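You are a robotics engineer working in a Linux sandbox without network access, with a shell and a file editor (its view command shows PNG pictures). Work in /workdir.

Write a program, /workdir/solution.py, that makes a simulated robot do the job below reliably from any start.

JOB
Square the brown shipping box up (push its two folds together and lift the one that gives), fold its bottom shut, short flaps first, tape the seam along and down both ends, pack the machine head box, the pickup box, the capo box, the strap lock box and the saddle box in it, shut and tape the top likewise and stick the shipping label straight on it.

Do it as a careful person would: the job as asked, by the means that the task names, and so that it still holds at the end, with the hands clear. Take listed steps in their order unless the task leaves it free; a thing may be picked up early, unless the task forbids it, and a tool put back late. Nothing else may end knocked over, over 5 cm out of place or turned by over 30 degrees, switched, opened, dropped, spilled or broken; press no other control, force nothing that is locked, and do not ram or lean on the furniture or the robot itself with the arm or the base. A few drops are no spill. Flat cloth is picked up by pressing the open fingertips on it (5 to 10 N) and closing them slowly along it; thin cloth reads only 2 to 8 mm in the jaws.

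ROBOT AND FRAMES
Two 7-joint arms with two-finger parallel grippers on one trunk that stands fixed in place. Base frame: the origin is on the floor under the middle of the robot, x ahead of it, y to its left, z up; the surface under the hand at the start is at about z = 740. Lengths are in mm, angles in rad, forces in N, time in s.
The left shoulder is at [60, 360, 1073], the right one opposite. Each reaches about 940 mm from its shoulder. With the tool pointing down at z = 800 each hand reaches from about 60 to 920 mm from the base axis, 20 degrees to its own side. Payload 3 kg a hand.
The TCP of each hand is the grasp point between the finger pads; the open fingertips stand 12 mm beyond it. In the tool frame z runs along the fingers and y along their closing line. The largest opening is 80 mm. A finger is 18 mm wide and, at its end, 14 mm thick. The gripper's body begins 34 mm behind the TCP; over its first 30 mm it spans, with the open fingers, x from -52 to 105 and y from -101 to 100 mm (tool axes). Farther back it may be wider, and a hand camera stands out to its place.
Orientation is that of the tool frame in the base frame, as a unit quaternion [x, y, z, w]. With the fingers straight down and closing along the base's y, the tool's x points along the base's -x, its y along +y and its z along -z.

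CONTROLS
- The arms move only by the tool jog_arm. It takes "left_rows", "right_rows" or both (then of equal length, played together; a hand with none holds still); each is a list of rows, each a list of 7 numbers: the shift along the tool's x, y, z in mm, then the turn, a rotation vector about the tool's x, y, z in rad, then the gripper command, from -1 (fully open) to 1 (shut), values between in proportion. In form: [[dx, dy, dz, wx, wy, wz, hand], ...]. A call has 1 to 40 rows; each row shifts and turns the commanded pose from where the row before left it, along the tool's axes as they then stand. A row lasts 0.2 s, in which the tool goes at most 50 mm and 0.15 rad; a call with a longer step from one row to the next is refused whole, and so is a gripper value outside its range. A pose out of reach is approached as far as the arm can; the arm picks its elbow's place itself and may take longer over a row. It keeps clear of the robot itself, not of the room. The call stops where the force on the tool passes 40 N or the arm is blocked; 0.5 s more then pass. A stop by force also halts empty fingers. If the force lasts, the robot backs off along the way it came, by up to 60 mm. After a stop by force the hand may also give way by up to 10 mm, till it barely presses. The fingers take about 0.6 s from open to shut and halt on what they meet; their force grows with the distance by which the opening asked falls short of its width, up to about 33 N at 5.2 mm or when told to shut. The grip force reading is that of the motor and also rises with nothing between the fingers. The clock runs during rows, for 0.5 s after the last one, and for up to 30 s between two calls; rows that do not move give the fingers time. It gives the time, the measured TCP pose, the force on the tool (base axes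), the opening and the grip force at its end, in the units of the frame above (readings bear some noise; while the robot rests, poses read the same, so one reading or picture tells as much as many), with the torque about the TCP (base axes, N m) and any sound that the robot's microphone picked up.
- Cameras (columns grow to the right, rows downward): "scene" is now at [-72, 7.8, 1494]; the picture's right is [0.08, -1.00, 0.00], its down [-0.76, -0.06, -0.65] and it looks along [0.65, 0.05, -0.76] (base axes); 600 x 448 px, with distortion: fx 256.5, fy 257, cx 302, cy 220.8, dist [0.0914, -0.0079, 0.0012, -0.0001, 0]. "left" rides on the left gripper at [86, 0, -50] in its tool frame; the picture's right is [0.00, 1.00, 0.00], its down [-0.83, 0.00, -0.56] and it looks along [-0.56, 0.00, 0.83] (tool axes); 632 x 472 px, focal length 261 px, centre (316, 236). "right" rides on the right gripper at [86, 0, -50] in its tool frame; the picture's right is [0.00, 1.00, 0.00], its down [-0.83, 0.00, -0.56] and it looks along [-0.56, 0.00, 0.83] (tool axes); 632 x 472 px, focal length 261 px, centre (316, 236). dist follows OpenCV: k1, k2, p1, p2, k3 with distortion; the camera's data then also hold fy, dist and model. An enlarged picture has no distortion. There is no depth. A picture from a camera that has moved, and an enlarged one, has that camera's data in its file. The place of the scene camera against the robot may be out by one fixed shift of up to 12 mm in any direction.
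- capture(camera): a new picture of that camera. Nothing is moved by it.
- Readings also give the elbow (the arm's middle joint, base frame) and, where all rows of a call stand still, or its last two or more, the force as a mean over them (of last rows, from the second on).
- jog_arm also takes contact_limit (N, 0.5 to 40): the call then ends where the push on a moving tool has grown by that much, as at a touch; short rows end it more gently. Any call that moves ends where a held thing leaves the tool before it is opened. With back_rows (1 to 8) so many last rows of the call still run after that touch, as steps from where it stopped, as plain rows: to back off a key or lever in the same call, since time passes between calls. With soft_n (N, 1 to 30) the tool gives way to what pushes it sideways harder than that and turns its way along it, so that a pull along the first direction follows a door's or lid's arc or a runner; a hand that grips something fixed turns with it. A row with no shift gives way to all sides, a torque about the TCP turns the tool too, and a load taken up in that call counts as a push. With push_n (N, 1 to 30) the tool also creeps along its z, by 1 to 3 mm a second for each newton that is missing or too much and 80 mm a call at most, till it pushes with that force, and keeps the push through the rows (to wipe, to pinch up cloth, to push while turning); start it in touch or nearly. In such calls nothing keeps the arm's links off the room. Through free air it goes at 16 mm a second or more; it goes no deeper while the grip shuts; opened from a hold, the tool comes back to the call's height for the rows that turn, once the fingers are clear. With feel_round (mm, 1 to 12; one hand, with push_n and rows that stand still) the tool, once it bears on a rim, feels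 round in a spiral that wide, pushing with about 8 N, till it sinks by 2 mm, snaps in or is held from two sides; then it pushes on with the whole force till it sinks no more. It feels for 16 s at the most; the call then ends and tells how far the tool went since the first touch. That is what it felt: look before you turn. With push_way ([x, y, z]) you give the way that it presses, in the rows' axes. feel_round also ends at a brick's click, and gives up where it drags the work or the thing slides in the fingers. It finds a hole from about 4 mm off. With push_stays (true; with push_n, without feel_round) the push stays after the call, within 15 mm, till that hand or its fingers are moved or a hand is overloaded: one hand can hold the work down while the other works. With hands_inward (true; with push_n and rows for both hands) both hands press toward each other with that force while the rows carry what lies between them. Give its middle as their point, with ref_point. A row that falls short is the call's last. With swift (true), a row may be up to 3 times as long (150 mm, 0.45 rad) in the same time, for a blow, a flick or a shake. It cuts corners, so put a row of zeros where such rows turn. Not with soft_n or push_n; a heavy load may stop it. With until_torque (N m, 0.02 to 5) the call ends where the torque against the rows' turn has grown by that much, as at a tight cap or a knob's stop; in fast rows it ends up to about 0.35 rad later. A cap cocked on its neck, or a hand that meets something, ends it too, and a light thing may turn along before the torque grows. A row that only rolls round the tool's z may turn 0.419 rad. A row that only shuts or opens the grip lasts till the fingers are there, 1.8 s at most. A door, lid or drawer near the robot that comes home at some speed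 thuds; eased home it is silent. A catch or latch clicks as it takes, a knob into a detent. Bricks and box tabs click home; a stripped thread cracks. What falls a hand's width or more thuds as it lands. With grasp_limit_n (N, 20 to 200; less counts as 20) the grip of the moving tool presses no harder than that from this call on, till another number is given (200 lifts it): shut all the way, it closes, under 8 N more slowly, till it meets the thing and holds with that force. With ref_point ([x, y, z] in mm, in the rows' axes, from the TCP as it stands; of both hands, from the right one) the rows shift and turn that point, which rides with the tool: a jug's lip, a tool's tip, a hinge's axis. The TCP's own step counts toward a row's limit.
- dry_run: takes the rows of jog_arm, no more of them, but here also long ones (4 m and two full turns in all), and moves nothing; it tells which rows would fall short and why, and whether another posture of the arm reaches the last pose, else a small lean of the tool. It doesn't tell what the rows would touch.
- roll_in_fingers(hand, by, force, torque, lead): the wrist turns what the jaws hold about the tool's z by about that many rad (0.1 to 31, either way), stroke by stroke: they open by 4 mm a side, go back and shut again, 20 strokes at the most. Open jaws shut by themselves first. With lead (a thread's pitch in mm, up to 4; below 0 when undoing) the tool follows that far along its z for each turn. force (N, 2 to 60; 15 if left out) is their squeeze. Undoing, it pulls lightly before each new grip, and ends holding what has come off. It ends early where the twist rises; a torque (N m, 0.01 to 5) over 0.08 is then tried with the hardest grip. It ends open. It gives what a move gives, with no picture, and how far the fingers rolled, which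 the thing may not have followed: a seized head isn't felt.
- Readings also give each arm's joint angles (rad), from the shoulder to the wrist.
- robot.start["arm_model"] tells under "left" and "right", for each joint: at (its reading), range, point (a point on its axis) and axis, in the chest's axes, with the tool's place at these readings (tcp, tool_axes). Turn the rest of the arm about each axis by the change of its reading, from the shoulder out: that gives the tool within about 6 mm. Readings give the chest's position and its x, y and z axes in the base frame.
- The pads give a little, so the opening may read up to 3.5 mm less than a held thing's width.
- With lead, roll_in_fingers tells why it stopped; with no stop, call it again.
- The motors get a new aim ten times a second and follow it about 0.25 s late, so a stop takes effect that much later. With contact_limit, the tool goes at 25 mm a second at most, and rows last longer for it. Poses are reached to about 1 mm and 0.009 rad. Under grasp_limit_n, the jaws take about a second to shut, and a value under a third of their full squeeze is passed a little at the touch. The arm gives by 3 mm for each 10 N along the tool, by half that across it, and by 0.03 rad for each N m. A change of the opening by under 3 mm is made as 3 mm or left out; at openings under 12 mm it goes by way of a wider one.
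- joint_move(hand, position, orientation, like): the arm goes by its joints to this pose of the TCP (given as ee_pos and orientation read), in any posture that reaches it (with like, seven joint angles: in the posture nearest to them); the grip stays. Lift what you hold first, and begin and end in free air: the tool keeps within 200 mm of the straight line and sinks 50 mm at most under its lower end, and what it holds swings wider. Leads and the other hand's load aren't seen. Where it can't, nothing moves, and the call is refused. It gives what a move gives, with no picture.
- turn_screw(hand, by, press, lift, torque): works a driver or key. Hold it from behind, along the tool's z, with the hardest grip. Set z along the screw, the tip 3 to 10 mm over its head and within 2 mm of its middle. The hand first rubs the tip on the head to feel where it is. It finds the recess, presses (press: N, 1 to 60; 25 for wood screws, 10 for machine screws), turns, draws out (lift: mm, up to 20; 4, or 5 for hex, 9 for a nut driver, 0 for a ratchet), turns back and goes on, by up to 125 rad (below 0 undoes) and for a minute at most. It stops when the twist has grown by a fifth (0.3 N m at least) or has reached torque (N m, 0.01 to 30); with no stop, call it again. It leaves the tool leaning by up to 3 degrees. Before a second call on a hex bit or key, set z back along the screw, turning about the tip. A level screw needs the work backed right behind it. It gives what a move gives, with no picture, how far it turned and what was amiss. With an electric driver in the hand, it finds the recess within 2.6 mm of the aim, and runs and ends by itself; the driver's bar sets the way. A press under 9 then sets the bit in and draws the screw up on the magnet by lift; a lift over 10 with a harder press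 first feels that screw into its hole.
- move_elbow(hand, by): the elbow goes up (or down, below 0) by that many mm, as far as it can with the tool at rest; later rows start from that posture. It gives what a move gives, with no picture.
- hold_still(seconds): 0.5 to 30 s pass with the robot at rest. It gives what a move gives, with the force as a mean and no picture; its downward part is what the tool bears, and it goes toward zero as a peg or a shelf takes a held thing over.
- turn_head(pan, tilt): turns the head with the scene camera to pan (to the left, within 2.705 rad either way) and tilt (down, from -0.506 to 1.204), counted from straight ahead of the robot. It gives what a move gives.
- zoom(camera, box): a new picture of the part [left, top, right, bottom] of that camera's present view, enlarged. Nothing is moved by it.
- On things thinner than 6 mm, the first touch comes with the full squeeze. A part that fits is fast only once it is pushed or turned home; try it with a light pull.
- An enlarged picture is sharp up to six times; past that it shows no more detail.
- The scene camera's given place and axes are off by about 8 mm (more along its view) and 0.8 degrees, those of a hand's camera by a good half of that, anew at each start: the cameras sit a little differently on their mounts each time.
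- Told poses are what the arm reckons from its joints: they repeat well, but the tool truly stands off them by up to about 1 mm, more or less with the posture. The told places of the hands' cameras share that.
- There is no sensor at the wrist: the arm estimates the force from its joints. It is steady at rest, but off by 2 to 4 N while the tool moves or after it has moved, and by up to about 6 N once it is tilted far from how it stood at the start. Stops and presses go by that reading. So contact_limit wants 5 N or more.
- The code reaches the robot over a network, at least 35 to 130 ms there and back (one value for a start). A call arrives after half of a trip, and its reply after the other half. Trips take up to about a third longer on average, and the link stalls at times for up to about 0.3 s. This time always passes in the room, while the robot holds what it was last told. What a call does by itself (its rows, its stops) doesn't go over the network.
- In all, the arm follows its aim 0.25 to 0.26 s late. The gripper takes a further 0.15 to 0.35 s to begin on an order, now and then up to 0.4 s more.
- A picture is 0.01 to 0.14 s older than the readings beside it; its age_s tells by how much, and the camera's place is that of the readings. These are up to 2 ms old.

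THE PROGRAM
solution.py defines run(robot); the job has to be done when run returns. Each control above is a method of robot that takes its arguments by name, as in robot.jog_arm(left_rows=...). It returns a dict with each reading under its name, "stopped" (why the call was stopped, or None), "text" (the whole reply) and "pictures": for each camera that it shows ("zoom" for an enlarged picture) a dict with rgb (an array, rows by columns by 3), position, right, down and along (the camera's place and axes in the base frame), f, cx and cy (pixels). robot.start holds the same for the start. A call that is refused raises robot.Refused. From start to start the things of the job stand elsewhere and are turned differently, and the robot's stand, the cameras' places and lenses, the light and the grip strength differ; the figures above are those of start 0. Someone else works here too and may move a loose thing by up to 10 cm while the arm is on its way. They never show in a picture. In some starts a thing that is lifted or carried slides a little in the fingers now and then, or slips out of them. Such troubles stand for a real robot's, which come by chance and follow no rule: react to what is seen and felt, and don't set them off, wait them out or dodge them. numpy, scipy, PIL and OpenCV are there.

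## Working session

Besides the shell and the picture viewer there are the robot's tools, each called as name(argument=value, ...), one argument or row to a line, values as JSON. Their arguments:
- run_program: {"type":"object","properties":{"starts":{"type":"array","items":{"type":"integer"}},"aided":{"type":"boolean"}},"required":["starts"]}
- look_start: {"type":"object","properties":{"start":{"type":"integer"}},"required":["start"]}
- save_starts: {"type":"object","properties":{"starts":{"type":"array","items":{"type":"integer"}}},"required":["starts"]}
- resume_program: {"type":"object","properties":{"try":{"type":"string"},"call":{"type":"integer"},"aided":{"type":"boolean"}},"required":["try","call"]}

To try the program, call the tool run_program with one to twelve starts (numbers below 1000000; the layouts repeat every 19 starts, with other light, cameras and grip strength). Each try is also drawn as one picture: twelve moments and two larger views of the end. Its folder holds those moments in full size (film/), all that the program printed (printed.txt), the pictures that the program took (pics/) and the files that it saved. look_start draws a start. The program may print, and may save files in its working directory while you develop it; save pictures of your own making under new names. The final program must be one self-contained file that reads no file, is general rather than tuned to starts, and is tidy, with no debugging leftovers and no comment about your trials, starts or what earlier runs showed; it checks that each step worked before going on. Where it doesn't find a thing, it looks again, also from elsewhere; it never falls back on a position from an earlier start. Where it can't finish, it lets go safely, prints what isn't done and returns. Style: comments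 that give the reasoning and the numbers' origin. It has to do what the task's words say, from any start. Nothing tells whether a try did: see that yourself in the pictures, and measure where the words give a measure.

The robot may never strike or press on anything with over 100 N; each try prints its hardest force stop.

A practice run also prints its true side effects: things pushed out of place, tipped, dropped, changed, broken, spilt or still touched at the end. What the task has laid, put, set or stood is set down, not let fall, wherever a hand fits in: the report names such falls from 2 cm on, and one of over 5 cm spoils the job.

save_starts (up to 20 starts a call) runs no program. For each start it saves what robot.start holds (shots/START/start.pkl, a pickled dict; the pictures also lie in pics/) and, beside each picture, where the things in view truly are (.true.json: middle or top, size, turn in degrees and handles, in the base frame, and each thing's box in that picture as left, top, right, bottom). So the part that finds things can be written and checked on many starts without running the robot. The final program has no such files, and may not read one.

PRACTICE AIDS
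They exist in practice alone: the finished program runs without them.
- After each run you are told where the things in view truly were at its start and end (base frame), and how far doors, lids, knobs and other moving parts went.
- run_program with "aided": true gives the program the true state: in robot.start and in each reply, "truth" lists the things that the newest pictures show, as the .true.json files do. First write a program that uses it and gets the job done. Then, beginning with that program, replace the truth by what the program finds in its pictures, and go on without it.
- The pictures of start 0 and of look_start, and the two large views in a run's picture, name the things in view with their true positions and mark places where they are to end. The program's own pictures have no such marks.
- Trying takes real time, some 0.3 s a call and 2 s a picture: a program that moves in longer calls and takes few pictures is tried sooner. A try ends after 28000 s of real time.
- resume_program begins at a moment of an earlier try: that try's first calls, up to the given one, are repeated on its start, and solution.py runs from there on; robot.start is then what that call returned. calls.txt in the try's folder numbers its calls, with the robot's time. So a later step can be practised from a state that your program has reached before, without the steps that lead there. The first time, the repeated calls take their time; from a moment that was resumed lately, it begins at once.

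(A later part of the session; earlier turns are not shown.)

```bash
cd /workdir; cat src/f_moves.py
```

```text
# ---------------------------------------------------------------- the hands' paths
# Each function gives a plan in the frame of the thing that is worked on. Its first phase is where
# the hands wait in free air while the thing is looked at once more.

TIP_EDGE = np.array([-FINGER_HALF_WIDTH, 0, TIP])   # the fingertips' edge on the side away from the camera
END, SIDE = HALF_LONG + BOARD, HALF_SHORT + BOARD    # the outer faces of the carton's walls


def both(pairs):
    return {"left": [pair[0] for pair in pairs], "right": [pair[1] for pair in pairs]}


def squaring(offset):
    """Pushes the flat carton's folds together and lifts the right one; offset is along the folds.

    The left fingers lean outwards so that their fold cannot climb, the right ones inwards so that
    theirs does. The pushes are overlaps: the arms give, and 15 mm in all make the 17 N that open it.
    """
    def pair(shear, left_push, right_push, up=0.0, shift=0.0):
        lean = np.interp(shear, [40, 90], [10, 40])
        # As the left wall rises it meets the corners of the left hand's block, and the carton shifts.
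        gap = max(0, BOARD * sin(shear - 6) - 0.5,
                  *((x * sin(shear) - z * cos(shear) + BOARD) / sin(shear) for x, z in ((36.8, 61), (32.9, 98))))
        shift = max(shift, gap)
        fold = (np.array([shift + 2 * HALF_LONG - right_push, offset, BOARD + up]) + 2 * HALF_SHORT * slope(shear)
                + BOARD * max(sin(lean), cos(shear - 90 - lean)) * slope(lean))
        return (tool_at((shift - gap + left_push, offset, 3.4 + up), frame(-slope(96), -X), TIP_EDGE),
                tool_at(fold, frame(-slope(90 + lean), slope(lean)), TIP_EDGE - 7 * Z))

    start = [(2, -2), (2, 0), (2, 2), (2, 4), (3, 4), (4, 4), (5, 4), (6, 4), (6, 6), (6, 8), (6, 9), (6, 9)]
    rise = [(a, np.interp(a, [6, 20, 45], [9, 3, 1.5])) for a in [*range(8, 20, 2), *range(20, 102, 3)]]
    # While the right finger bears down on it, the carton cannot slide back: it does so as it gets flat.
    back = [pair(a, 0, np.interp(a, [35, 45, 101], [-8, -1, -2]), shift=np.interp(a, [36, 65], [0, 42]))
            for a in range(96, 34, -4)]
    return [both([pair(2, -6, -6, 110)]), both([pair(2, -6, -6, 45)]), both([pair(2, -6, -6)]),
            both([pair(a, push, push) for a, push in start + rise]),
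            both(back + [(shifted(back[-1][0], 120 * Z), shifted(back[-1][1], 60 * Z + 20 * X))])]


def standing_up(shear, nearer, pitch, yaw, side):
    """Takes the lying carton by its upper long flap and stands it on its top flaps, where it lay or a little nearer.

    The hand is pitched where its body, 100 to either side, would otherwise meet the bench.
    """
    high = BOARD + 2 * HALF_SHORT * sin(shear)
    start = np.array([HALF_LONG + 2 * HALF_SHORT * cos(shear), -WALL / 2, high])
    end = np.array([HALF_LONG + 2 * HALF_SHORT * cos(shear), HALF_SHORT * sin(shear) - nearer, BOTTOM_RIM + 0.5])
    # 20 mm deep on the flap, and towards the carton's centre of mass.
    grip = (np.array([-58 * cos(shear), 20 - FLAP, BOARD / 2]), rot(Z, yaw) @ frame(Y, side * X))

    def held(crease, angle):
        return compose((crease, rot(X, -angle)), grip)

    turned = []
    for angle in steps(pitch, 90, 12):
        share = (angle - pitch) / (90 - pitch)
        crease = start + (end - start) * share
        crease[2] = BOTTOM_RIM * sin(angle) + high * cos(angle) + 10   # the lowest edge just clears the bench
        turned.append(held(crease, angle))
    grasp, stood = held(start - 0.6 * pitch * Z, pitch), held(end, 90)
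    before = shifted(grasp, -55 * rot(Z, yaw) @ Y)
    return [{"right": poses} for poses in ([before], [grasp], turned, [stood], [shifted(stood, 55 * Z)])]


def overbending(rim, shear, beyond, goal, sides):
    """Holds the standing carton by both short flaps, racks it past square and sets it down square.

    The creases spring back by about half of what they were bent, so only that makes them rest square.
    """
    def pair(pose, angle, up):
        along = rot(Z, angle) @ X
        return [compose(pose, (end * (HALF_LONG * X + BOARD / 2 * np.cross(along, Z))
                               + (rim - BOARD + FLAP - 22 + up) * Z, frame(-Z, end * side * along)))
                for end, side in zip((-1, 1), sides)]

    racked = [pair(ORIGIN, angle, 6) for angle in steps(shear, beyond, 20)]
    racked += [pair(between(ORIGIN, goal, share), beyond + (90 - beyond) * share, 6) for share in steps(0, 1, 0.25)]
    return [both([pair(ORIGIN, shear, 90)]), both([pair(ORIGIN, shear, 0)]), both(racked),
            both([pair(goal, 90, 0)]), both([pair(goal, 90, 70)])]


def on_flap(crease, out, angle, along, off=BOARD):
    """A point of a flap folded in by angle: along from its crease, and off its inner face."""
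    return crease + along * (cos(angle) * Z - sin(angle) * out) + off * (cos(angle) * out + sin(angle) * Z)


def end_grip(rim, angle, side, back=0.0):
    """The right hand on the end of the near long flap, its fingers along the crease."""
    crease = np.array([HALF_LONG - 13, -HALF_SHORT, rim])
    way = on_flap(0, -Y, angle, 1, 0)
    R = frame(-cos(15) * X - sin(15) * way, side * way)
    return on_flap(crease, -Y, angle, 55, BOARD / 2) - back * R[:, 2], R


def folding_short(rim, side):
    """Folds both short flaps, then the near long one over them.

    The carton is too light to stand against a crease, so one hand always holds it: the left grips its
    flap while the right folds the other, whose body then stands before the long flaps' ends as a stop.
    The left flap is first bent in, as far as the other can pass the hand: between the long flaps it keeps
    the walls from racking under the push.
    """
    left_crease, right_crease = (np.array([end * HALF_LONG, 0, rim - BOARD]) for end in (-1, 1))
    # At this lean the left hand fits between the upright long flaps and leaves the near one room to fold.
    leaning = frame(-sin(24) * Y - cos(24) * Z, -Y)

    def left(x, height):
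        return tool_at((x, 4, rim + height), leaning, TIP_EDGE)

    def hook(angle):   # with the inner face of one open finger
        x, _, z = on_flap(left_crease, -X, angle, 72)
        return left(x + 40, z - rim)

    def push(angle, off=BOARD):
        # The fingertips only have friction when about square to the flap. They push high up on it, but at
        # most 32 in from the crease, or the hand's body meets the long flaps.
        R = frame(-slope(np.clip(angle, 6, 20)), side * Z)
        point = on_flap(right_crease, X, angle, min(80, 32 / max(sin(angle), 0.1)), off)
        return tool_at(point, R, [-side * FINGER_HALF_WIDTH, 0, TIP])

    held = left(-HALF_LONG - BOARD / 2, 52)
    return [{"left": [shifted(held, 98 * Z)], "right": [push(0, 60)]},
            {"left": [held], "right": [push(0, 12)]},
            {"left": [compose((left_crease, rot(Y, angle)), shifted(held, -left_crease)) for angle in steps(0, 33, 6)]},
            {"right": [push(angle) for angle in steps(0, 92, 6)]},
            {"left": [hook(angle) for angle in steps(8, 48, 8)] + [left(-2, 20), left(0, -3)]},
            {"right": [shifted(push(92), 12 * Z), shifted(push(92), 30 * Z + 75 * X), end_grip(rim, 0, side, 55)]},
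            {"right": [end_grip(rim, 0, side)]},
            {"right": [end_grip(rim, angle, side) for angle in steps(0, 58, 8)]},
            {"left": [left(0, 140)]}]


def holder(rim, x, y, height, outward=-X, lean=30):
    """The left hand's open fingers on the shut flaps; it leans outward, away from the other hand."""
    R = frame(-sin(lean) * outward - cos(lean) * Z, outward)
    return tool_at((x, y, rim + BOARD + height), R, TIP_EDGE * [-1, 1, 1])


def folding_long(rim, side):
    """Hooks the far long flap while the right hand holds the near one, then presses both flat.

    The pads bear little twist, so this is done close to the holding hand. Left alone, the flaps
    spring back about half way.
    """
    def at(y, height):
        return holder(rim, 56, y, height, lean=15)

    def hook(angle, off=BOARD, up=0.0):
        _, y, z = on_flap(np.array([0, HALF_SHORT, -BOARD]), Y, angle, 75, off)
        return at(y - 40, z + up)

    return [Afresh(left=[hook(0, 16, 50)]), {"left": [hook(0, 16)]},
            {"left": [hook(angle) for angle in steps(0, 46, 8)] + [at(0, 26)]},
            {"right": [end_grip(rim, 58, side, 55)]},
            {"left": [at(0, 8), at(0, -6)]}, {"left": [at(0, 90)]}]


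def holding(rim):
    """Holds both long flaps down near the end where the taping finishes; the camera hangs beyond them.

    The arm gives by 0.4 mm for each N, so the hand bears down with about 22 N.
    """
    return [{"left": [holder(rim, -66, 0, height) for height in heights]} for heights in ([90], [10, -9])]


def holding_aside(rim, x, lean):
    """Once the tape has caught both flaps, the left hand holds the carton from the far side of the gun's way."""
    return [Afresh(left=[holder(rim, x, 100, 60, Y, lean)]), {"left": [holder(rim, x, 66, h, Y, lean) for h in (10, -9)]}]


# The hand on the gun's handle, 4 mm clear of the roll. The pads alone cannot bear the gun's nose; at
# this pitch the handle's end comes to lie under the hand's block.
GUN_GRIP = (np.array([-184.0, 33.0, -4.0]), rot(Y, -26) @ frame(-Z, X))
SAGGED_GRIP = compose(inverse((np.array([1.5, 0, 5.0]), rot(Y, -2.0))), GUN_GRIP)   # as measured once it is lifted
GUN_BALLS = ((0, 0, 0, 30), (-105.5, 59, 0, 62), (-46, 25, 0, 38), (-236, 33, 0, 20), (-281, 33, 0, 20))
HANDLE_WIDTH = 22.0
PRISING = 3.6   # degrees that the handle has turned for each mm by which it prises the jaws open: the pads bear over 15 mm


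NEAR_RAKE, FAR_RAKE, CUT_RAKE = 28, -76, -39
# The leaflet shows the tape half of the way down the end walls. It is pressed on at these depths; the roller
# sinks by a few mm more as the jaws give.
TAPE_STOPS = (10, 29, 47)
# The tape sticks from about 4 N on. These overlaps make 7 N on a wall, or as much as the jaws bear, and 10 N on the top.
NEAR_GIVE, TOP_GIVE, FAR_GIVE = 11.0, 4.0, 8.0


def taping(rim, grip):
    """Runs the gun up the carton's right end, along the seam and down its left end, and cuts the tape.

    The roller goes round the edges with a few mm to spare, as it would jam on the boards' steps.
    rake is the nose's lead over the handle.
    """
    high = rim + BOARD

    def gun(point, rake):
        return compose((np.array(point), rot(Y, rake) @ np.column_stack([-Z, X, -Y])), grip)

    def edge(end, angle, out, rake):
        return gun([end * END, 0, high] + (ROLLER + out) * slope(angle), rake)

    def wall(end, down, out, rake):
        return gun([end * (END + ROLLER + out), 0, high - down], rake)

    def seam(x, out, rake):
        return gun([x, 0, high + ROLLER + out], rake)

    top, middle, low = TAPE_STOPS
    phases = [[wall(1, low, 40, NEAR_RAKE)],
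              [wall(1, low, 6, NEAR_RAKE), wall(1, low, -NEAR_GIVE, NEAR_RAKE)],
              *([wall(1, down, -NEAR_GIVE, NEAR_RAKE)] for down in (middle, top)),
              [edge(1, 20, -3, 23), edge(1, 45, 2, 16), edge(1, 70, 4, 10), edge(1, 90, 4, 5), seam(END - 14, 4, -4)],
              [seam(END - 60, -TOP_GIVE, -4)],
              [seam(0, -TOP_GIVE, -20), seam(15 - END, -TOP_GIVE, -35), seam(4 - END, -TOP_GIVE, -40)],
              [edge(-1, 110, 0, -46), edge(-1, 135, 2, 0.8 * FAR_RAKE), edge(-1, 160, 2, 0.9 * FAR_RAKE),
               wall(-1, 5, 0, FAR_RAKE), wall(-1, top, -FAR_GIVE, FAR_RAKE)],
              *([wall(-1, down, -FAR_GIVE, FAR_RAKE)] for down in (middle, low)),
              [wall(-1, low, -7, -50), wall(-1, low, -4, CUT_RAKE)],
              [wall(-1, low, 50, CUT_RAKE)]]
    return [{"right": poses} for poses in phases]


def fetching_gun(grip):
    return [{"right": [shifted(grip, up * Z)]} for up in (130, 40, 0, 140)]


def dragging_gun(goal, along, pitch, side):
    """Drags the gun over the mat to goal, by whatever part of its handle the hand can get at."""
    grip = (np.array([along, 33.0, -2.0]), rot(Y, pitch) @ frame(-Z, side * X))
    there = compose(goal, grip)
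    return [{"right": [pose]} for pose in (shifted(grip, 130 * Z), shifted(grip, 40 * Z), grip, there, shifted(there, 130 * Z))]


def flipping(yaw):
    """Clamps the carton's long walls between the open fingertips and turns it end over end.

    The fingertips only have friction within 8 degrees of square to the wall. So they first close pitched,
    at a yaw to the carton at which both arms reach, and it slides into line between them. They then clamp
    as near the open end as the hands' cameras allow, so that the wrists clear the bench when it is over.
    """
    low, high = 109.0, BOTTOM_RIM + BOARD
    askew = (SIDE + 56 * abs(sin(yaw))) / cos(yaw) - SIDE   # the open fingertips reach 56 to either side

    def pair(angle, gap, up, pitch=7):
        roll, pitch = rot(Y, angle), pitch * cos(angle) * abs(cos(angle))
        centre = (END * sin(angle) + max(low * cos(angle), (low - high) * cos(angle)) + up) * Z
        return [compose(spot((0, 0, 0), yaw),
                        tool_at(centre + out * (SIDE + gap + FINGER_HALF_WIDTH * abs(sin(pitch))),
                                roll @ frame(-cos(pitch) * out - sin(pitch) * Z, -Z), TIP * Z)) for out in (Y, -Y)]

    return [both([pair(0, askew + 22, 70, 25)]), both([pair(0, askew + 10, 20, 25)]),
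            both([pair(0, -1.5, 20, 25), pair(0, 5, 20, 25)]), both([pair(0, 5, 0)]), both([pair(0, -5, 0)]),
            both([pair(angle, -5, 14) for angle in steps(0, 180, 8)]), both([pair(180, -5, -1)]),
            both([pair(180, 10, -1), pair(180, 22, 50)])]


def goods_grip(box, side, pitch=0.0):
    """The hand across a small box's width, towards the end that will face the carton's wall.

    In the carton the hand has to keep 28 off the seam. So it takes a large box 45 from that end, and a small
    one 16 off its middle, which then lies on the pile whichever way round the hand is. The TCP is level with
    the box's top: only so shallow a grip keeps the wrist above the carton's flaps.
    """
    length, _, height, _ = box
    return (np.array([-side * (length / 2 - 45 if length > 90 else 16), 0, height - abs(pitch) / 8]),
            rot(Y, pitch) @ frame(-Z, side * X))


def goods_jaws(box):
    return min(80, box.width + 30)


def picking(hand, grip, yaw=0.0):
    """Comes down on a small box, or sets it down. At a yaw, the box only swings partly into line."""
    p, R = grip[0], rot(Z, yaw) @ grip[1]
    return [{hand: [(p + by, R)]} for by in (70 * Z - 40 * R[:, 2], 30 * Z, 0 * Z, 60 * Z)]


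def stowing(box, hand, end, floor, side, lean):
    """Lowers a small box into the carton: onto the pile in the middle, or towards one end (end = +-1).

    The hand only fits in with its body along the seam, and then has 11 mm of play that way, and more as
    it leans. So it leans to set a box down off the middle, leans the other way to get the shut fingers
    behind it, and shoves it to the end by opening them.
    """
    _, width, height, _ = box

    def at(lean, z, x=None):
        x = np.sign(lean) * (11 if end else -6) + 0.75 * lean if x is None else x
        return np.array([x, -28 * side, z]), frame(-slope(90 + lean), side * Y)

    down = floor + height * cos(lean) + width / 2 * abs(sin(lean))
    above = TOP_RIM + FLAP + height + 20
    phases = [[at(lean, z)] for z in (above, down + 12, down)]
    if end:
        over, low, back = floor + height + TIP + 12, floor + height + 3, lean - end * 22
        phases += [[at(lean, over), at(0, over), at(back, over)],
                   [at(back, low + 2), at(0, low, -end * 11)], [at(0, low, end * 5)]]
    return [{hand: poses} for poses in phases + [[at(0 if end else lean, above)]]]


def fingertips(point, pitch, way=X, side=1):
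    """The hand pointing along way, pitched down, with its fingers one over the other."""
    return tool_at(point, frame(cos(pitch) * way - sin(pitch) * Z, side * np.cross(Z, way)), TIP * Z)


PEELING_JAWS = (40, 24, 12, 0)


def peeling(side):
    """Lifts the label's free end on the lower finger, pinches it and peels it up and forward off the feeder.

    At 60 degrees the hand's body clears the bench. The finger meets the end 13 from its tip and then follows
    the end's arc, for a push would only shove the label back. The jaws shut in stages, with that finger
    staying on the arc, and at last 5 above it: the glue may have lifted more of the label than its end.
    """
    def under(angle, jaws, up=0.0):
        end = (STRIP - LABEL_HALF[0]) * X - STRIP * slope(-angle) + up * Z
        return fingertips(end + 13 * slope(-60) + jaws / 2 * slope(30), 60, side=side)

    wide, half, narrow, shut = PEELING_JAWS
    before, pinched = shifted(under(0, wide), -50 * X), under(60, shut, 5)
    phases = ([shifted(before, 70 * Z)], [before, shifted(before, 42 * X)],
              [under(angle, wide) for angle in (0, 0, 12, 25)], [under(45, half)], [under(60, narrow)], [pinched],
              [shifted(pinched, x * X + z * Z) for x, z in ((13, 18), (46, 72), (46, 132))])
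    return [{"right": poses} for poses in phases]


# As on the leaflet, the label lies lengthwise on the near flap; here it keeps 13 from the edge.
LABEL_PLACE = np.array([0, -30, TOP_RIM + BOARD])


def laying(side, lean):
    """Sets the hanging label's far edge on the carton and lowers it strip by strip, drawing back to the right.

    The glue holds on to the lower finger, so the left hand pins the far strip while the right one leaves.
    """
    def held(angles, pitch, up=0.0):
        bend = LABEL_PLACE - LABEL_HALF[0] * X + (0.4 + up) * Z + sum(STRIP * slope(a) for a in angles)
        return fingertips(bend + 13 * slope(pitch), pitch, -X, side)

    def pin(height, back=0.0):
        return holder(TOP_RIM, -46 - back, LABEL_PLACE[1], height, lean=lean)

    hanging = (56, 59, 60)
    laid = [held(hanging, 50), held((52, 42, 30), 55), held((45, 25, 0), 60), held((30, 0, 0), 62), held((14, 0, 0), 65)]
    return [{"left": [pin(70, 110)], "right": [held(hanging, 50, 70)]}, {"right": [held(hanging, 50, 8)]}, {"right": laid},
            {"left": [pin(40, 25), pin(10), pin(-5)]},
            {"right": [shifted(laid[-1], by) for by in (8 * X - 3 * Z, 35 * X + 3 * Z, 60 * X + 70 * Z)]},
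            {"left": [pin(70)]}]


def dabbing(side):
    """Brings the open fingertips above each strip of the label, and then just short of it."""
    def at(strip, up):
        return tool_at(LABEL_PLACE + strip * STRIP * X + up * Z, frame(-Z, side * X), TIP * Z)

    dabs = [at(strip, up) for strip in (-1.5, -0.5, 0.5, 1.5) for up in (12, 4)]
    return [{"right": [pose]} for pose in (at(-1.5, 70), *dabs, at(1.5, 70))]
```

```bash
cd /workdir; cat src/b_arm.py
```

```text
# ---------------------------------------------------------------- the arms' model and posture planning

# The hand in tool axes. The fingertips are 12 beyond the TCP and 18 wide; the body is a bar of
# 38 x 200; a block sits on its -x side, and the camera on a stalk on its +x side.
TIP, FINGER_HALF_WIDTH, FINGER_THICK = 12.0, 9.0, 14.0
HAND_BALLS = ([(0, y, z, 25) for y in (-80, -48, -16, 16, 48, 80) for z in (-57, -86)]
              + [(-36, 0, -56, 22), (-36, 0, -76, 22), (93, 0, -64, 21), (58, 0, -79, 12)])
JOINT_MARGIN = 0.12   # rad; nearer to a limit the controller leaves the least-motion rule
ARM_GAP = 15.0        # what the arms are to keep from the room and from each other


class Arm:
    """Kinematics of one arm for many postures at once, and its shape as a set of balls."""

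    def __init__(self, model, chest):
        self.at = np.array(model["at"])
        self.low, self.high = np.array(model["range"]).T
        self.points = np.array(model["point"]) + chest
        self.axes = np.array([unit(a) for a in model["axis"]])
        self.tool = (np.array(model["tcp"]) + chest,
                     Rotation.from_matrix(np.array(model["tool_axes"]).T).as_matrix())
        self.cross = np.array([np.cross(np.eye(3), a) for a in self.axes])
        shoulder, upper, elbow, wrist = self.points[[0, 2, 3, 4]]
        fore = self.axes[4] * np.sign(self.axes[4] @ (wrist - elbow))
        links = [(0, shoulder - 150 * Z, 75), (0, shoulder - 270 * Z, 90),
                 (1, shoulder + 0.45 * (upper - shoulder), 65), (2, shoulder + 0.8 * (upper - shoulder), 65),
                 (3, wrist - 300 * fore, 65), (4, wrist - 215 * fore, 62), (5, wrist, 51),
                 (5, place(self.tool, [0, 0, -232]), 52), (5, place(self.tool, [0, 0, -185]), 50),
                 (6, place(self.tool, [0, 0, -135]), 47)]
        for side in (-1, 1):   # the joints' drums, and the forearm's bridge, taken on both sides
            links += [(1, shoulder + 70 * side * self.axes[1], 66), (2, elbow + 55 * side * self.axes[3], 60),
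                      (4, wrist - 125 * fore + 60 * side * self.axes[5], 48),
                      (4, wrist + 70 * side * self.axes[5], 51), (6, place(self.tool, [0, 68 * side, -130]), 26)]
        self.links = sorted(links, key=lambda ball: ball[0])
        self.opening = 80.0
        self.load = []   # balls (x, y, z, radius in tool axes) round what the hand holds
        self.served = self.at[None]   # postures that have served for a plan; some are too rare to be drawn twice
        self.shunned = np.zeros((0, 7))   # and those that have just let one down

    def frames(self, Q):
        """Each link's motion from the model's posture, as turns (n, 7, 3, 3) and shifts (n, 7, 3)."""
        angle = (Q - self.at)[..., None, None]
        own = np.eye(3) + np.sin(angle) * self.cross + (1 - np.cos(angle)) * (self.cross @ self.cross)
        own_shift = self.points - np.einsum("njab,jb->nja", own, self.points)
        turns, shifts = own.copy(), own_shift.copy()
        for j in range(1, 7):
            turns[:, j] = turns[:, j - 1] @ own[:, j]
            shifts[:, j] = shifts[:, j - 1] + np.einsum("nab,nb->na", turns[:, j - 1], own_shift[:, j])
        return turns, shifts

    def pose(self, q):
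        turns, shifts = self.frames(np.asarray(q)[None])
        return compose((shifts[0, 6], turns[0, 6]), self.tool)

    def step_to(self, Q, pose, damping=1e-5):
        """One least-motion step of the postures Q towards a pose; also how far off they were, and the Jacobians, transposed."""
        turns, shifts = self.frames(Q)
        p, R = turns[:, 6] @ self.tool[0] + shifts[:, 6], turns[:, 6] @ self.tool[1]
        axes = np.einsum("njab,jb->nja", turns, self.axes)
        points = np.einsum("njab,jb->nja", turns, self.points) + shifts
        Jt = np.concatenate([np.cross(axes, p[:, None] - points) / 1000, axes], axis=2)
        error = np.hstack([(pose[0] - p) / 1000, Rotation.from_matrix(pose[1] @ R.transpose(0, 2, 1)).as_rotvec()])
        dq = (Jt @ np.linalg.solve(Jt.transpose(0, 2, 1) @ Jt + damping * np.eye(6), error[..., None]))[..., 0]
        dq *= np.minimum(1, 0.5 / (np.abs(dq).max(axis=1, keepdims=True) + 1e-9))
        return Q + dq, np.linalg.norm(error, axis=1), Jt

    def postures(self, pose, near, rng):
        """A spread of postures that reach a pose: random ones drawn to it, then their neighbours."""
        Q = np.vstack([near, self.served[np.argsort(self.step_to(self.served, pose)[1])[:12]],
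                       near + rng.normal(0, 0.5, (30, 7)), rng.uniform(self.low, self.high, (220, 7))])
        for rounds in (35, 12):
            for _ in range(rounds):
                Q, off, _ = self.step_to(np.clip(Q, self.low + JOINT_MARGIN, self.high - JOINT_MARGIN), pose, 1e-3)
            Q = Q[(off < 2e-3) & np.all(np.abs(Q[:, None] - self.shunned).max(axis=2) > 0.25, axis=1)]
            Q = Q[~np.tril(np.abs(Q[:, None] - Q).max(axis=2) < 0.1, -1).any(axis=1)]
            if rounds == 12 or not len(Q):
                return Q
            Q = np.vstack([Q] + [Q + rng.normal(0, 0.35, Q.shape) for _ in range(4)])

    def follow(self, Q, poses):
        """The postures (n, t, 7) in which the controller would take the tool through the poses.

        Also gives each one's reserve: under 0 it nears a joint's limit, or a singular posture, at which the
        least difference sends the arm another way; at -1 it meets them.
        """
        track, reserve = [], np.full(len(Q), 9.0)
        for pose in poses:
            before = Q
            for _ in range(3):
                Q, off, Jt = self.step_to(Q, pose)
            # The tool's least speed for 1 rad/s of the joints.
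            ease = np.sqrt(np.abs(np.linalg.eigvalsh(Jt.transpose(0, 2, 1) @ Jt)[:, 0]))
            # With its bridge rolled towards the upper arm, the forearm folds up 0.16 rad less.
            margin = np.minimum(np.minimum(Q - self.low, self.high - Q).min(axis=1),
                                self.high[3] + 0.16 * np.sin(Q[:, 4]) - Q[:, 3])
            reserve = np.minimum.reduce([reserve, margin / JOINT_MARGIN - 1, (2e-3 - off) * 2e3,
                                         (0.42 - np.abs(Q - before).max(axis=1)) * 8, (Q[:, 3] - 0.6) * 4,
                                         ease / 0.04 - 1])
            track.append(Q)
        return np.stack(track, axis=1), reserve

    def elbow_way(self, Q, pose):
        """The joints' motion that swings the elbow and leaves the tool at its pose."""
        return np.linalg.svd(self.step_to(Q, pose)[2])[0][..., -1]

    def steadiness(self, tracks, poses):
        """The tracks' reserves if the path is 7 mm off, and if a joint move leaves the elbow a little elsewhere.

        Near a singular posture they may fork, or run into it.
        """
        offs = np.repeat(7 * np.vstack([np.eye(3), -np.eye(3), np.zeros((2, 3))]), len(tracks), axis=0)
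        elbow = 0.15 * self.elbow_way(tracks[:, 0], poses[0])
        others, reserve = self.follow(np.vstack([tracks[:, 0] + way * elbow for way in (0, 0, 0, 0, 0, 0, 1, -1)]),
                                      [(p + offs, R) for p, R in poses])
        fork = np.abs(others.reshape(8, *tracks.shape) - tracks)[:6].max(axis=(0, 2, 3))
        return 2 - fork / 0.2, reserve.reshape(8, -1)[6:].min(axis=0)

    def balls(self, Q, loaded=True):
        """Centres (n, k, 3), radii and link numbers of the balls; 7 is the hand, 8 its fingers and load."""
        fingers = [(0, side * (self.opening / 2 + out), z, radius)
                   for side in (-1, 1) for out, z, radius in ((7, 2, 11), (12, -20, 14))]
        rows = (self.links + [(7, place(self.tool, b[:3]), b[3]) for b in HAND_BALLS]
                + [(8, place(self.tool, b[:3]), b[3]) for b in fingers + self.load * loaded])
        link = np.array([row[0] for row in rows])
        turns, shifts = self.frames(Q)
        own = np.minimum(link, 6)
        centres = np.einsum("nkab,kb->nka", turns[:, own], np.array([row[1] for row in rows])) + shifts[:, own]
        return centres, np.array([row[2] for row in rows], float), link


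def ball_gap(a, ra, b, rb):
    """The least gap between two sets of balls, for each of n moments."""
    square = ((a * a).sum(-1)[:, :, None] + (b * b).sum(-1)[:, None] - 2 * a @ b.transpose(0, 2, 1))
    return (np.sqrt(np.maximum(square, 0)) - ra[:, None] - rb).min(axis=(1, 2))


CORNERS = np.array([(i, j, k) for i in (-1, 1) for j in (-1, 1) for k in (-1, 1)], float)


class Solid:
    """A part of a thing: a block, or with round=True a cylinder about its z. Sizes are halves.

    A vague part helps to find the thing by its colour, but its outline is not measured.
    """

    def __init__(self, centre, half, colour=None, turn=np.eye(3), round=False, vague=False):
        self.pose, self.half = (np.asarray(centre, float), turn), np.asarray(half, float)
        self.colour, self.round, self.vague = colour, round, vague or not colour
        self.corners = place(self.pose, CORNERS * self.half)

    def gaps(self, points):
        out = np.abs(local(self.pose, points))
        if self.round:
            out = np.stack([np.hypot(out[..., 0], out[..., 1]), out[..., 2]], axis=-1) - self.half[1:]
        else:
            out = out - self.half
        return np.linalg.norm(np.maximum(out, 0), axis=-1) + np.minimum(out.max(-1), 0)

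    def hits(self, eye, rays):
        """How far along rays from the eye it is met; infinite where it is missed."""
        eye, rays = local(self.pose, eye), rays @ self.pose[1] + 1e-12
        faces = np.stack([-self.half - eye, self.half - eye])[:, None] / rays
        near, far = faces.min(axis=0).max(axis=1), faces.max(axis=0).min(axis=1)
        if self.round:
            square = (rays[:, :2] ** 2).sum(axis=1)
            middle = -rays[:, :2] @ eye[:2] / square
            chord = np.sqrt(np.maximum(middle ** 2 + (self.half[0] ** 2 - eye[:2] @ eye[:2]) / square, 0))
            near, far = np.maximum(near, middle - chord), np.minimum(far, middle + chord)
        return np.where((near < far) & (near > 0), near, np.inf)

    def edges(self, spacing):
        """Points along its edges in its own frame, and the edges' directions there."""
        if self.round:
            angles = steps(0, 360, math.degrees(spacing / self.half[0]))[1:]
            rows = [(np.array([cos(a), sin(a), end]) * self.half, (-sin(a), cos(a), 0))
                    for a in angles for end in (-1, 1)]
        else:
            counts = np.round(2 * self.half / spacing).astype(int)
            rows = [(np.insert(corner, axis, (2 * i + 1) / n - 1) * self.half, np.eye(3)[axis])
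                    for axis, n in enumerate(counts) for i in range(n) for corner in CORNERS[:4, 1:]]
        return np.array(rows).reshape(-1, 2, 3).transpose(1, 0, 2)


def corners(pose, solids):
    return place(pose, np.vstack([solid.corners for solid in solids]))


# The head and its mast as a hand's camera sees them, with the 25 mm that the robot itself keeps from them.
HEAD = [Solid((-176, 0, 1130), (45, 45, 390), round=True), Solid((-120, 0, 1505), (75, 110, 45))]


class Room:
    """What the arms must keep clear of: the robot's head, the bench's top, the wall at the left, and the things."""

    def __init__(self):
        self.wall = (np.array([0.0, 520.0, 0.0]), -Y)   # a point and the normal; cautious until it is seen
        self.front = (np.array([450.0, 0.0, 0.0]), X)   # the bench's near edge, likewise
        self.things = {}                               # name: (pose, solids)

    def bound(self, mat, half):
        self.wall = (place(mat, (half[1] + 8) * Y), -mat[1][:, 1])
        self.front = (place(mat, -(half[0] + 15) * X), mat[1][:, 0])

    def gaps(self, centres, radii, skip=()):
        """How far balls are from all that; beyond 100 it does not matter."""
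        gap, behind = (centres - self.wall[0]) @ self.wall[1], centres[..., 0] < 100
        gap[behind] = np.minimum.reduce([gap[behind]] + [solid.gaps(centres[behind]) for solid in HEAD])
        if "bench" not in skip:
            gap = np.minimum(gap, centres[..., 2] - TABLE)
        for name, (pose, solids) in self.things.items():
            if name not in skip:
                points, hull = local(pose, centres), corners(ORIGIN, solids)
                near = np.all((points > hull.min(axis=0) - 100) & (points < hull.max(axis=0) + 100), axis=-1)
                if near.any():
                    gap[near] = np.minimum.reduce([gap[near]] + [solid.gaps(points[near]) for solid in solids])
        return gap - radii

    def inside(self, point):
        """How far a point is from the bench's near edge."""
        return (point - self.front[0]) @ self.front[1]

    def space(self, pose, half, skip=()):
        """How far a footprint of that half length and width would be from the things."""
        points = place(pose, [(x, y, 20) for x in steps(-half[0], half[0], 25) for y in steps(-half[1], half[1], 25)])
        return self.gaps(points, 0, [BENCH, *skip]).min()

    @contextmanager
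    def supposing(self, changes):
        """For trying plans out: the room with things {name: (pose, solids)} put elsewhere, or with None away."""
        actual = dict(self.things)
        self.things.update(changes)
        for name in [name for name, thing in changes.items() if thing is None]:
            del self.things[name]
        try:
            yield
        finally:
            self.things.clear()
            self.things.update(actual)


class Planner:
    """Picks postures for tool paths, and finds free ways from one posture to another."""

    def __init__(self, start, room):
        chest = np.array(start["chest position"])
        self.arms = {hand: Arm(start["arm_model"][hand], chest) for hand in HANDS}
        self.room = room
        self.rng = np.random.default_rng(0)

    def clearance(self, hand, Q, touch=None):
        """How far the postures Q keep from the room and from the arm's own base and upper arm.

        With touch (names of things) the hand is at work on them, along a path that the step
        itself lays out: the hand is not held off those things, nor the fingers off the bench.
        """
        centres, radii, link = self.arms[hand].balls(Q)

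        def from_room(links, skip=()):
            mine = np.isin(link, links)
            return self.room.gaps(centres[:, mine], radii[mine], skip).min(axis=1)

        def from_own(links, others):
            mine, theirs = np.isin(link, links), np.isin(link, others)
            return ball_gap(centres[:, mine], radii[mine], centres[:, theirs], radii[theirs])

        gaps = [from_own([5, 6, 7, 8], [0, 1]), from_own([7, 8], [2, 3])]
        if touch is None:
            return np.minimum.reduce(gaps + [from_room(range(2, 9))])
        # At work the places of hand and wrist are known exactly, and the hand's balls are generous by a few mm.
        near = np.minimum.reduce([from_room([4, 5, 6]) - 5, from_room([7], touch), from_room([8], [*touch, "bench"])])
        return np.minimum.reduce(gaps + [from_room([2, 3]), from_room([4, 5, 6], touch), ARM_GAP + 2 * near])

    def shape(self, hand, Q, at_work=False):
        """An arm's balls as (centres, radii); at work the hands may come nearer to each other, as to the room.

        The robot itself halts an arm that comes within some 28 mm of the other's shoulder.
        """
        centres, radii, link = self.arms[hand].balls(Q)
        return centres, radii + 15 * (link <= 1) - at_work * ARM_GAP / 2 * (link >= 7)

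    def mutual(self, left, right):
        return ball_gap(*self.shape("left", left), *self.shape("right", right))

    def guard(self, hand, now, poses):
        """Refuses a move that would take the arm's links into the wall, the bench or the head.

        At a joint's limit the controller swings the elbow in a way that cannot be foreseen.
        """
        arm = self.arms[hand]
        track = np.vstack([now, arm.follow(now[None], poses)[0][0]])
        margins = np.minimum(track - arm.low, arm.high - track).min(axis=1)
        if margins.min() < min(0.02, margins[0] - 0.01):
            raise Failed(f"the {hand} arm would meet a joint's limit")
        centres, radii, link = arm.balls(track)
        links = (link >= 2) & (link < 7)
        gaps = self.room.gaps(centres[:, links], radii[links], self.room.things).min(axis=1)
        if gaps.min() < min(0, gaps[0] - 2):
            raise Failed(f"the {hand} arm would touch the wall, the bench or the head")

    def tracks(self, hand, poses, now, touch):
        """The usable ways to play the poses as (worth, reserve, track), best first."""
        arm = self.arms[hand]
        Q = arm.postures(poses[0], now, self.rng)
        tracks, reserve = arm.follow(Q, poses) if len(Q) else (Q, np.zeros(0))
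        tracks, reserve = tracks[reserve > -0.5], reserve[reserve > -0.5]
        if not len(tracks):
            return []
        room = self.clearance(hand, tracks.reshape(-1, 7), touch).reshape(len(tracks), -1).min(axis=1)
        reserve = np.minimum(np.minimum(reserve, room / ARM_GAP - 1), 1.5)
        way = 0.08 * np.abs(tracks[:, 0] - now).sum(axis=1)
        tracks, reserve, way = (values[np.argsort(way - reserve)[:40]] for values in (tracks, reserve, way))
        off_path, off_elbow = arm.steadiness(tracks, poses)
        reserve = np.minimum(reserve, off_path)
        worth = reserve - way - np.clip(reserve - off_elbow, 0, 1) / 2
        return [(worth[i], reserve[i], tracks[i]) for i in np.argsort(-worth) if reserve[i] > -0.5]

    def choose(self, phases, now, touch, stay=()):
        """The postures in which to begin a plan: (reserve, {hand: posture}), or (-9, None)."""
        dense, legs = densify({hand: [p[0]] + p for hand, p in chain(phases).items()}, 30, 0.12)
        firsts = np.cumsum([1] + [len(next(iter(phase.values()))) for phase in phases])
        cuts = [firsts[k] for k, phase in enumerate(phases) if k and isinstance(phase, Afresh)]
        spans = [slice(a, b) for a, b in zip([0, *(np.searchsorted(legs, cuts, "right") - 1)],
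                                             [*np.searchsorted(legs, cuts), len(legs)])]

        def options(hand, span):
            if hand not in dense:
                found = [(9, 9, np.tile(now[hand], (span.stop - span.start, 1)))]
            elif hand in stay:   # it has no choice
                found = [(9, 9, self.arms[hand].follow(now[hand][None], dense[hand][span])[0][0])]
            else:
                found = self.tracks(hand, dense[hand][span], now[hand], touch)
            return [(*option, self.shape(hand, option[2], True)) for option in found]

        rights = options("right", slice(0, len(legs)))
        lefts = [options("left", span) for span in spans if rights]
        best = (-99, -9, None)
        for worth_r, spare_r, right, (centres, radii) in rights:
            partners = []
            for span, choices in zip(spans, lefts):
                partners.append((-99, -9, None))
                for worth_l, spare_l, left, shape in choices:
                    if min(worth_l, worth_r) > max(best[0], partners[-1][0]):
                        spare = min(spare_l, spare_r, ball_gap(*shape, centres[span], radii).min() / ARM_GAP - 1)
                        worth = spare + min(worth_l - spare_l, worth_r - spare_r)
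                        if spare > -0.5 and worth > partners[-1][0]:
                            partners[-1] = (worth, spare, left[0])
            worth, spare = (min(partner[k] for partner in partners) for k in (0, 1))
            if worth > best[0]:
                best = (worth, spare, {"left": [partner[2] for partner in partners], "right": [right[0]]})
        if best[2] is None:
            return -9, None
        for hand in dense:
            self.arms[hand].served = np.vstack([self.arms[hand].served, *best[2][hand]])
        return best[1], {hand: postures[0] for hand, postures in best[2].items()}

    def way(self, hand, now, goal, direct=True):
        """Joint waypoints from the present posture to the goal, clear of everything, or None."""
        arm, other = self.arms[hand], now["left" if hand == "right" else "right"]

        def pair(Q):
            return (Q, other[None]) if hand == "left" else (other[None], Q)

        def gaps(Q):
            return np.minimum(self.clearance(hand, Q), self.mutual(*pair(Q)))

        ends = np.array([now[hand], goal])
        end_gaps = gaps(ends) - 3
        if self.mutual(*pair(ends[1:])) < -ARM_GAP:   # the other arm is where this one is to go
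            return None

        def free(a, b):
            # Near its ends the way may be as tight as they are; elsewhere it keeps a wide berth.
            Q = np.linspace(a, b, 2 + int(np.abs(b - a).sum() / 0.06))
            need = (end_gaps + 40 * np.abs(Q[:, None] - ends).max(axis=2)).min(axis=1)
            return bool(np.all(gaps(Q) >= np.minimum(need, 2 * ARM_GAP)))

        if direct and free(*ends):
            return [goal]
        trees = [([ends[0]], [-1]), ([ends[1]], [-1])]
        for k in range(2500):   # two trees of free postures grow until they see each other
            (nodes, parents), (far_nodes, far_parents) = trees[k % 2], trees[1 - k % 2]
            aim = ends[0] + (ends[1] - ends[0]) * self.rng.random() + self.rng.normal(0, 0.4 + k / 1500, 7)
            aim = np.clip(aim, arm.low + JOINT_MARGIN, arm.high - JOINT_MARGIN)
            i = int(np.argmin(np.linalg.norm(np.array(nodes) - aim, axis=1)))
            new = nodes[i] + (aim - nodes[i]) * min(1, self.rng.choice([0.2, 0.8]) / np.linalg.norm(aim - nodes[i]))
            if not free(nodes[i], new):
                continue
            nodes.append(new)
            parents.append(i)
            j = int(np.argmin(np.linalg.norm(np.array(far_nodes) - new, axis=1)))
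            if free(new, far_nodes[j]):
                halves = [self.branch(nodes, parents, len(nodes) - 1), self.branch(far_nodes, far_parents, j)]
                chain = halves[k % 2][::-1] + halves[1 - k % 2]
                short, i = [], 0
                while i < len(chain) - 1:
                    i = next(j for j in range(len(chain) - 1 - (i == 0), i, -1)
                             if j == i + 1 or free(chain[i], chain[j]))
                    short.append(chain[i])
                return short
        return None

    @staticmethod
    def branch(nodes, parents, i):
        chain = []
        while i >= 0:
            chain.append(nodes[i])
            i = parents[i]
        return chain
```

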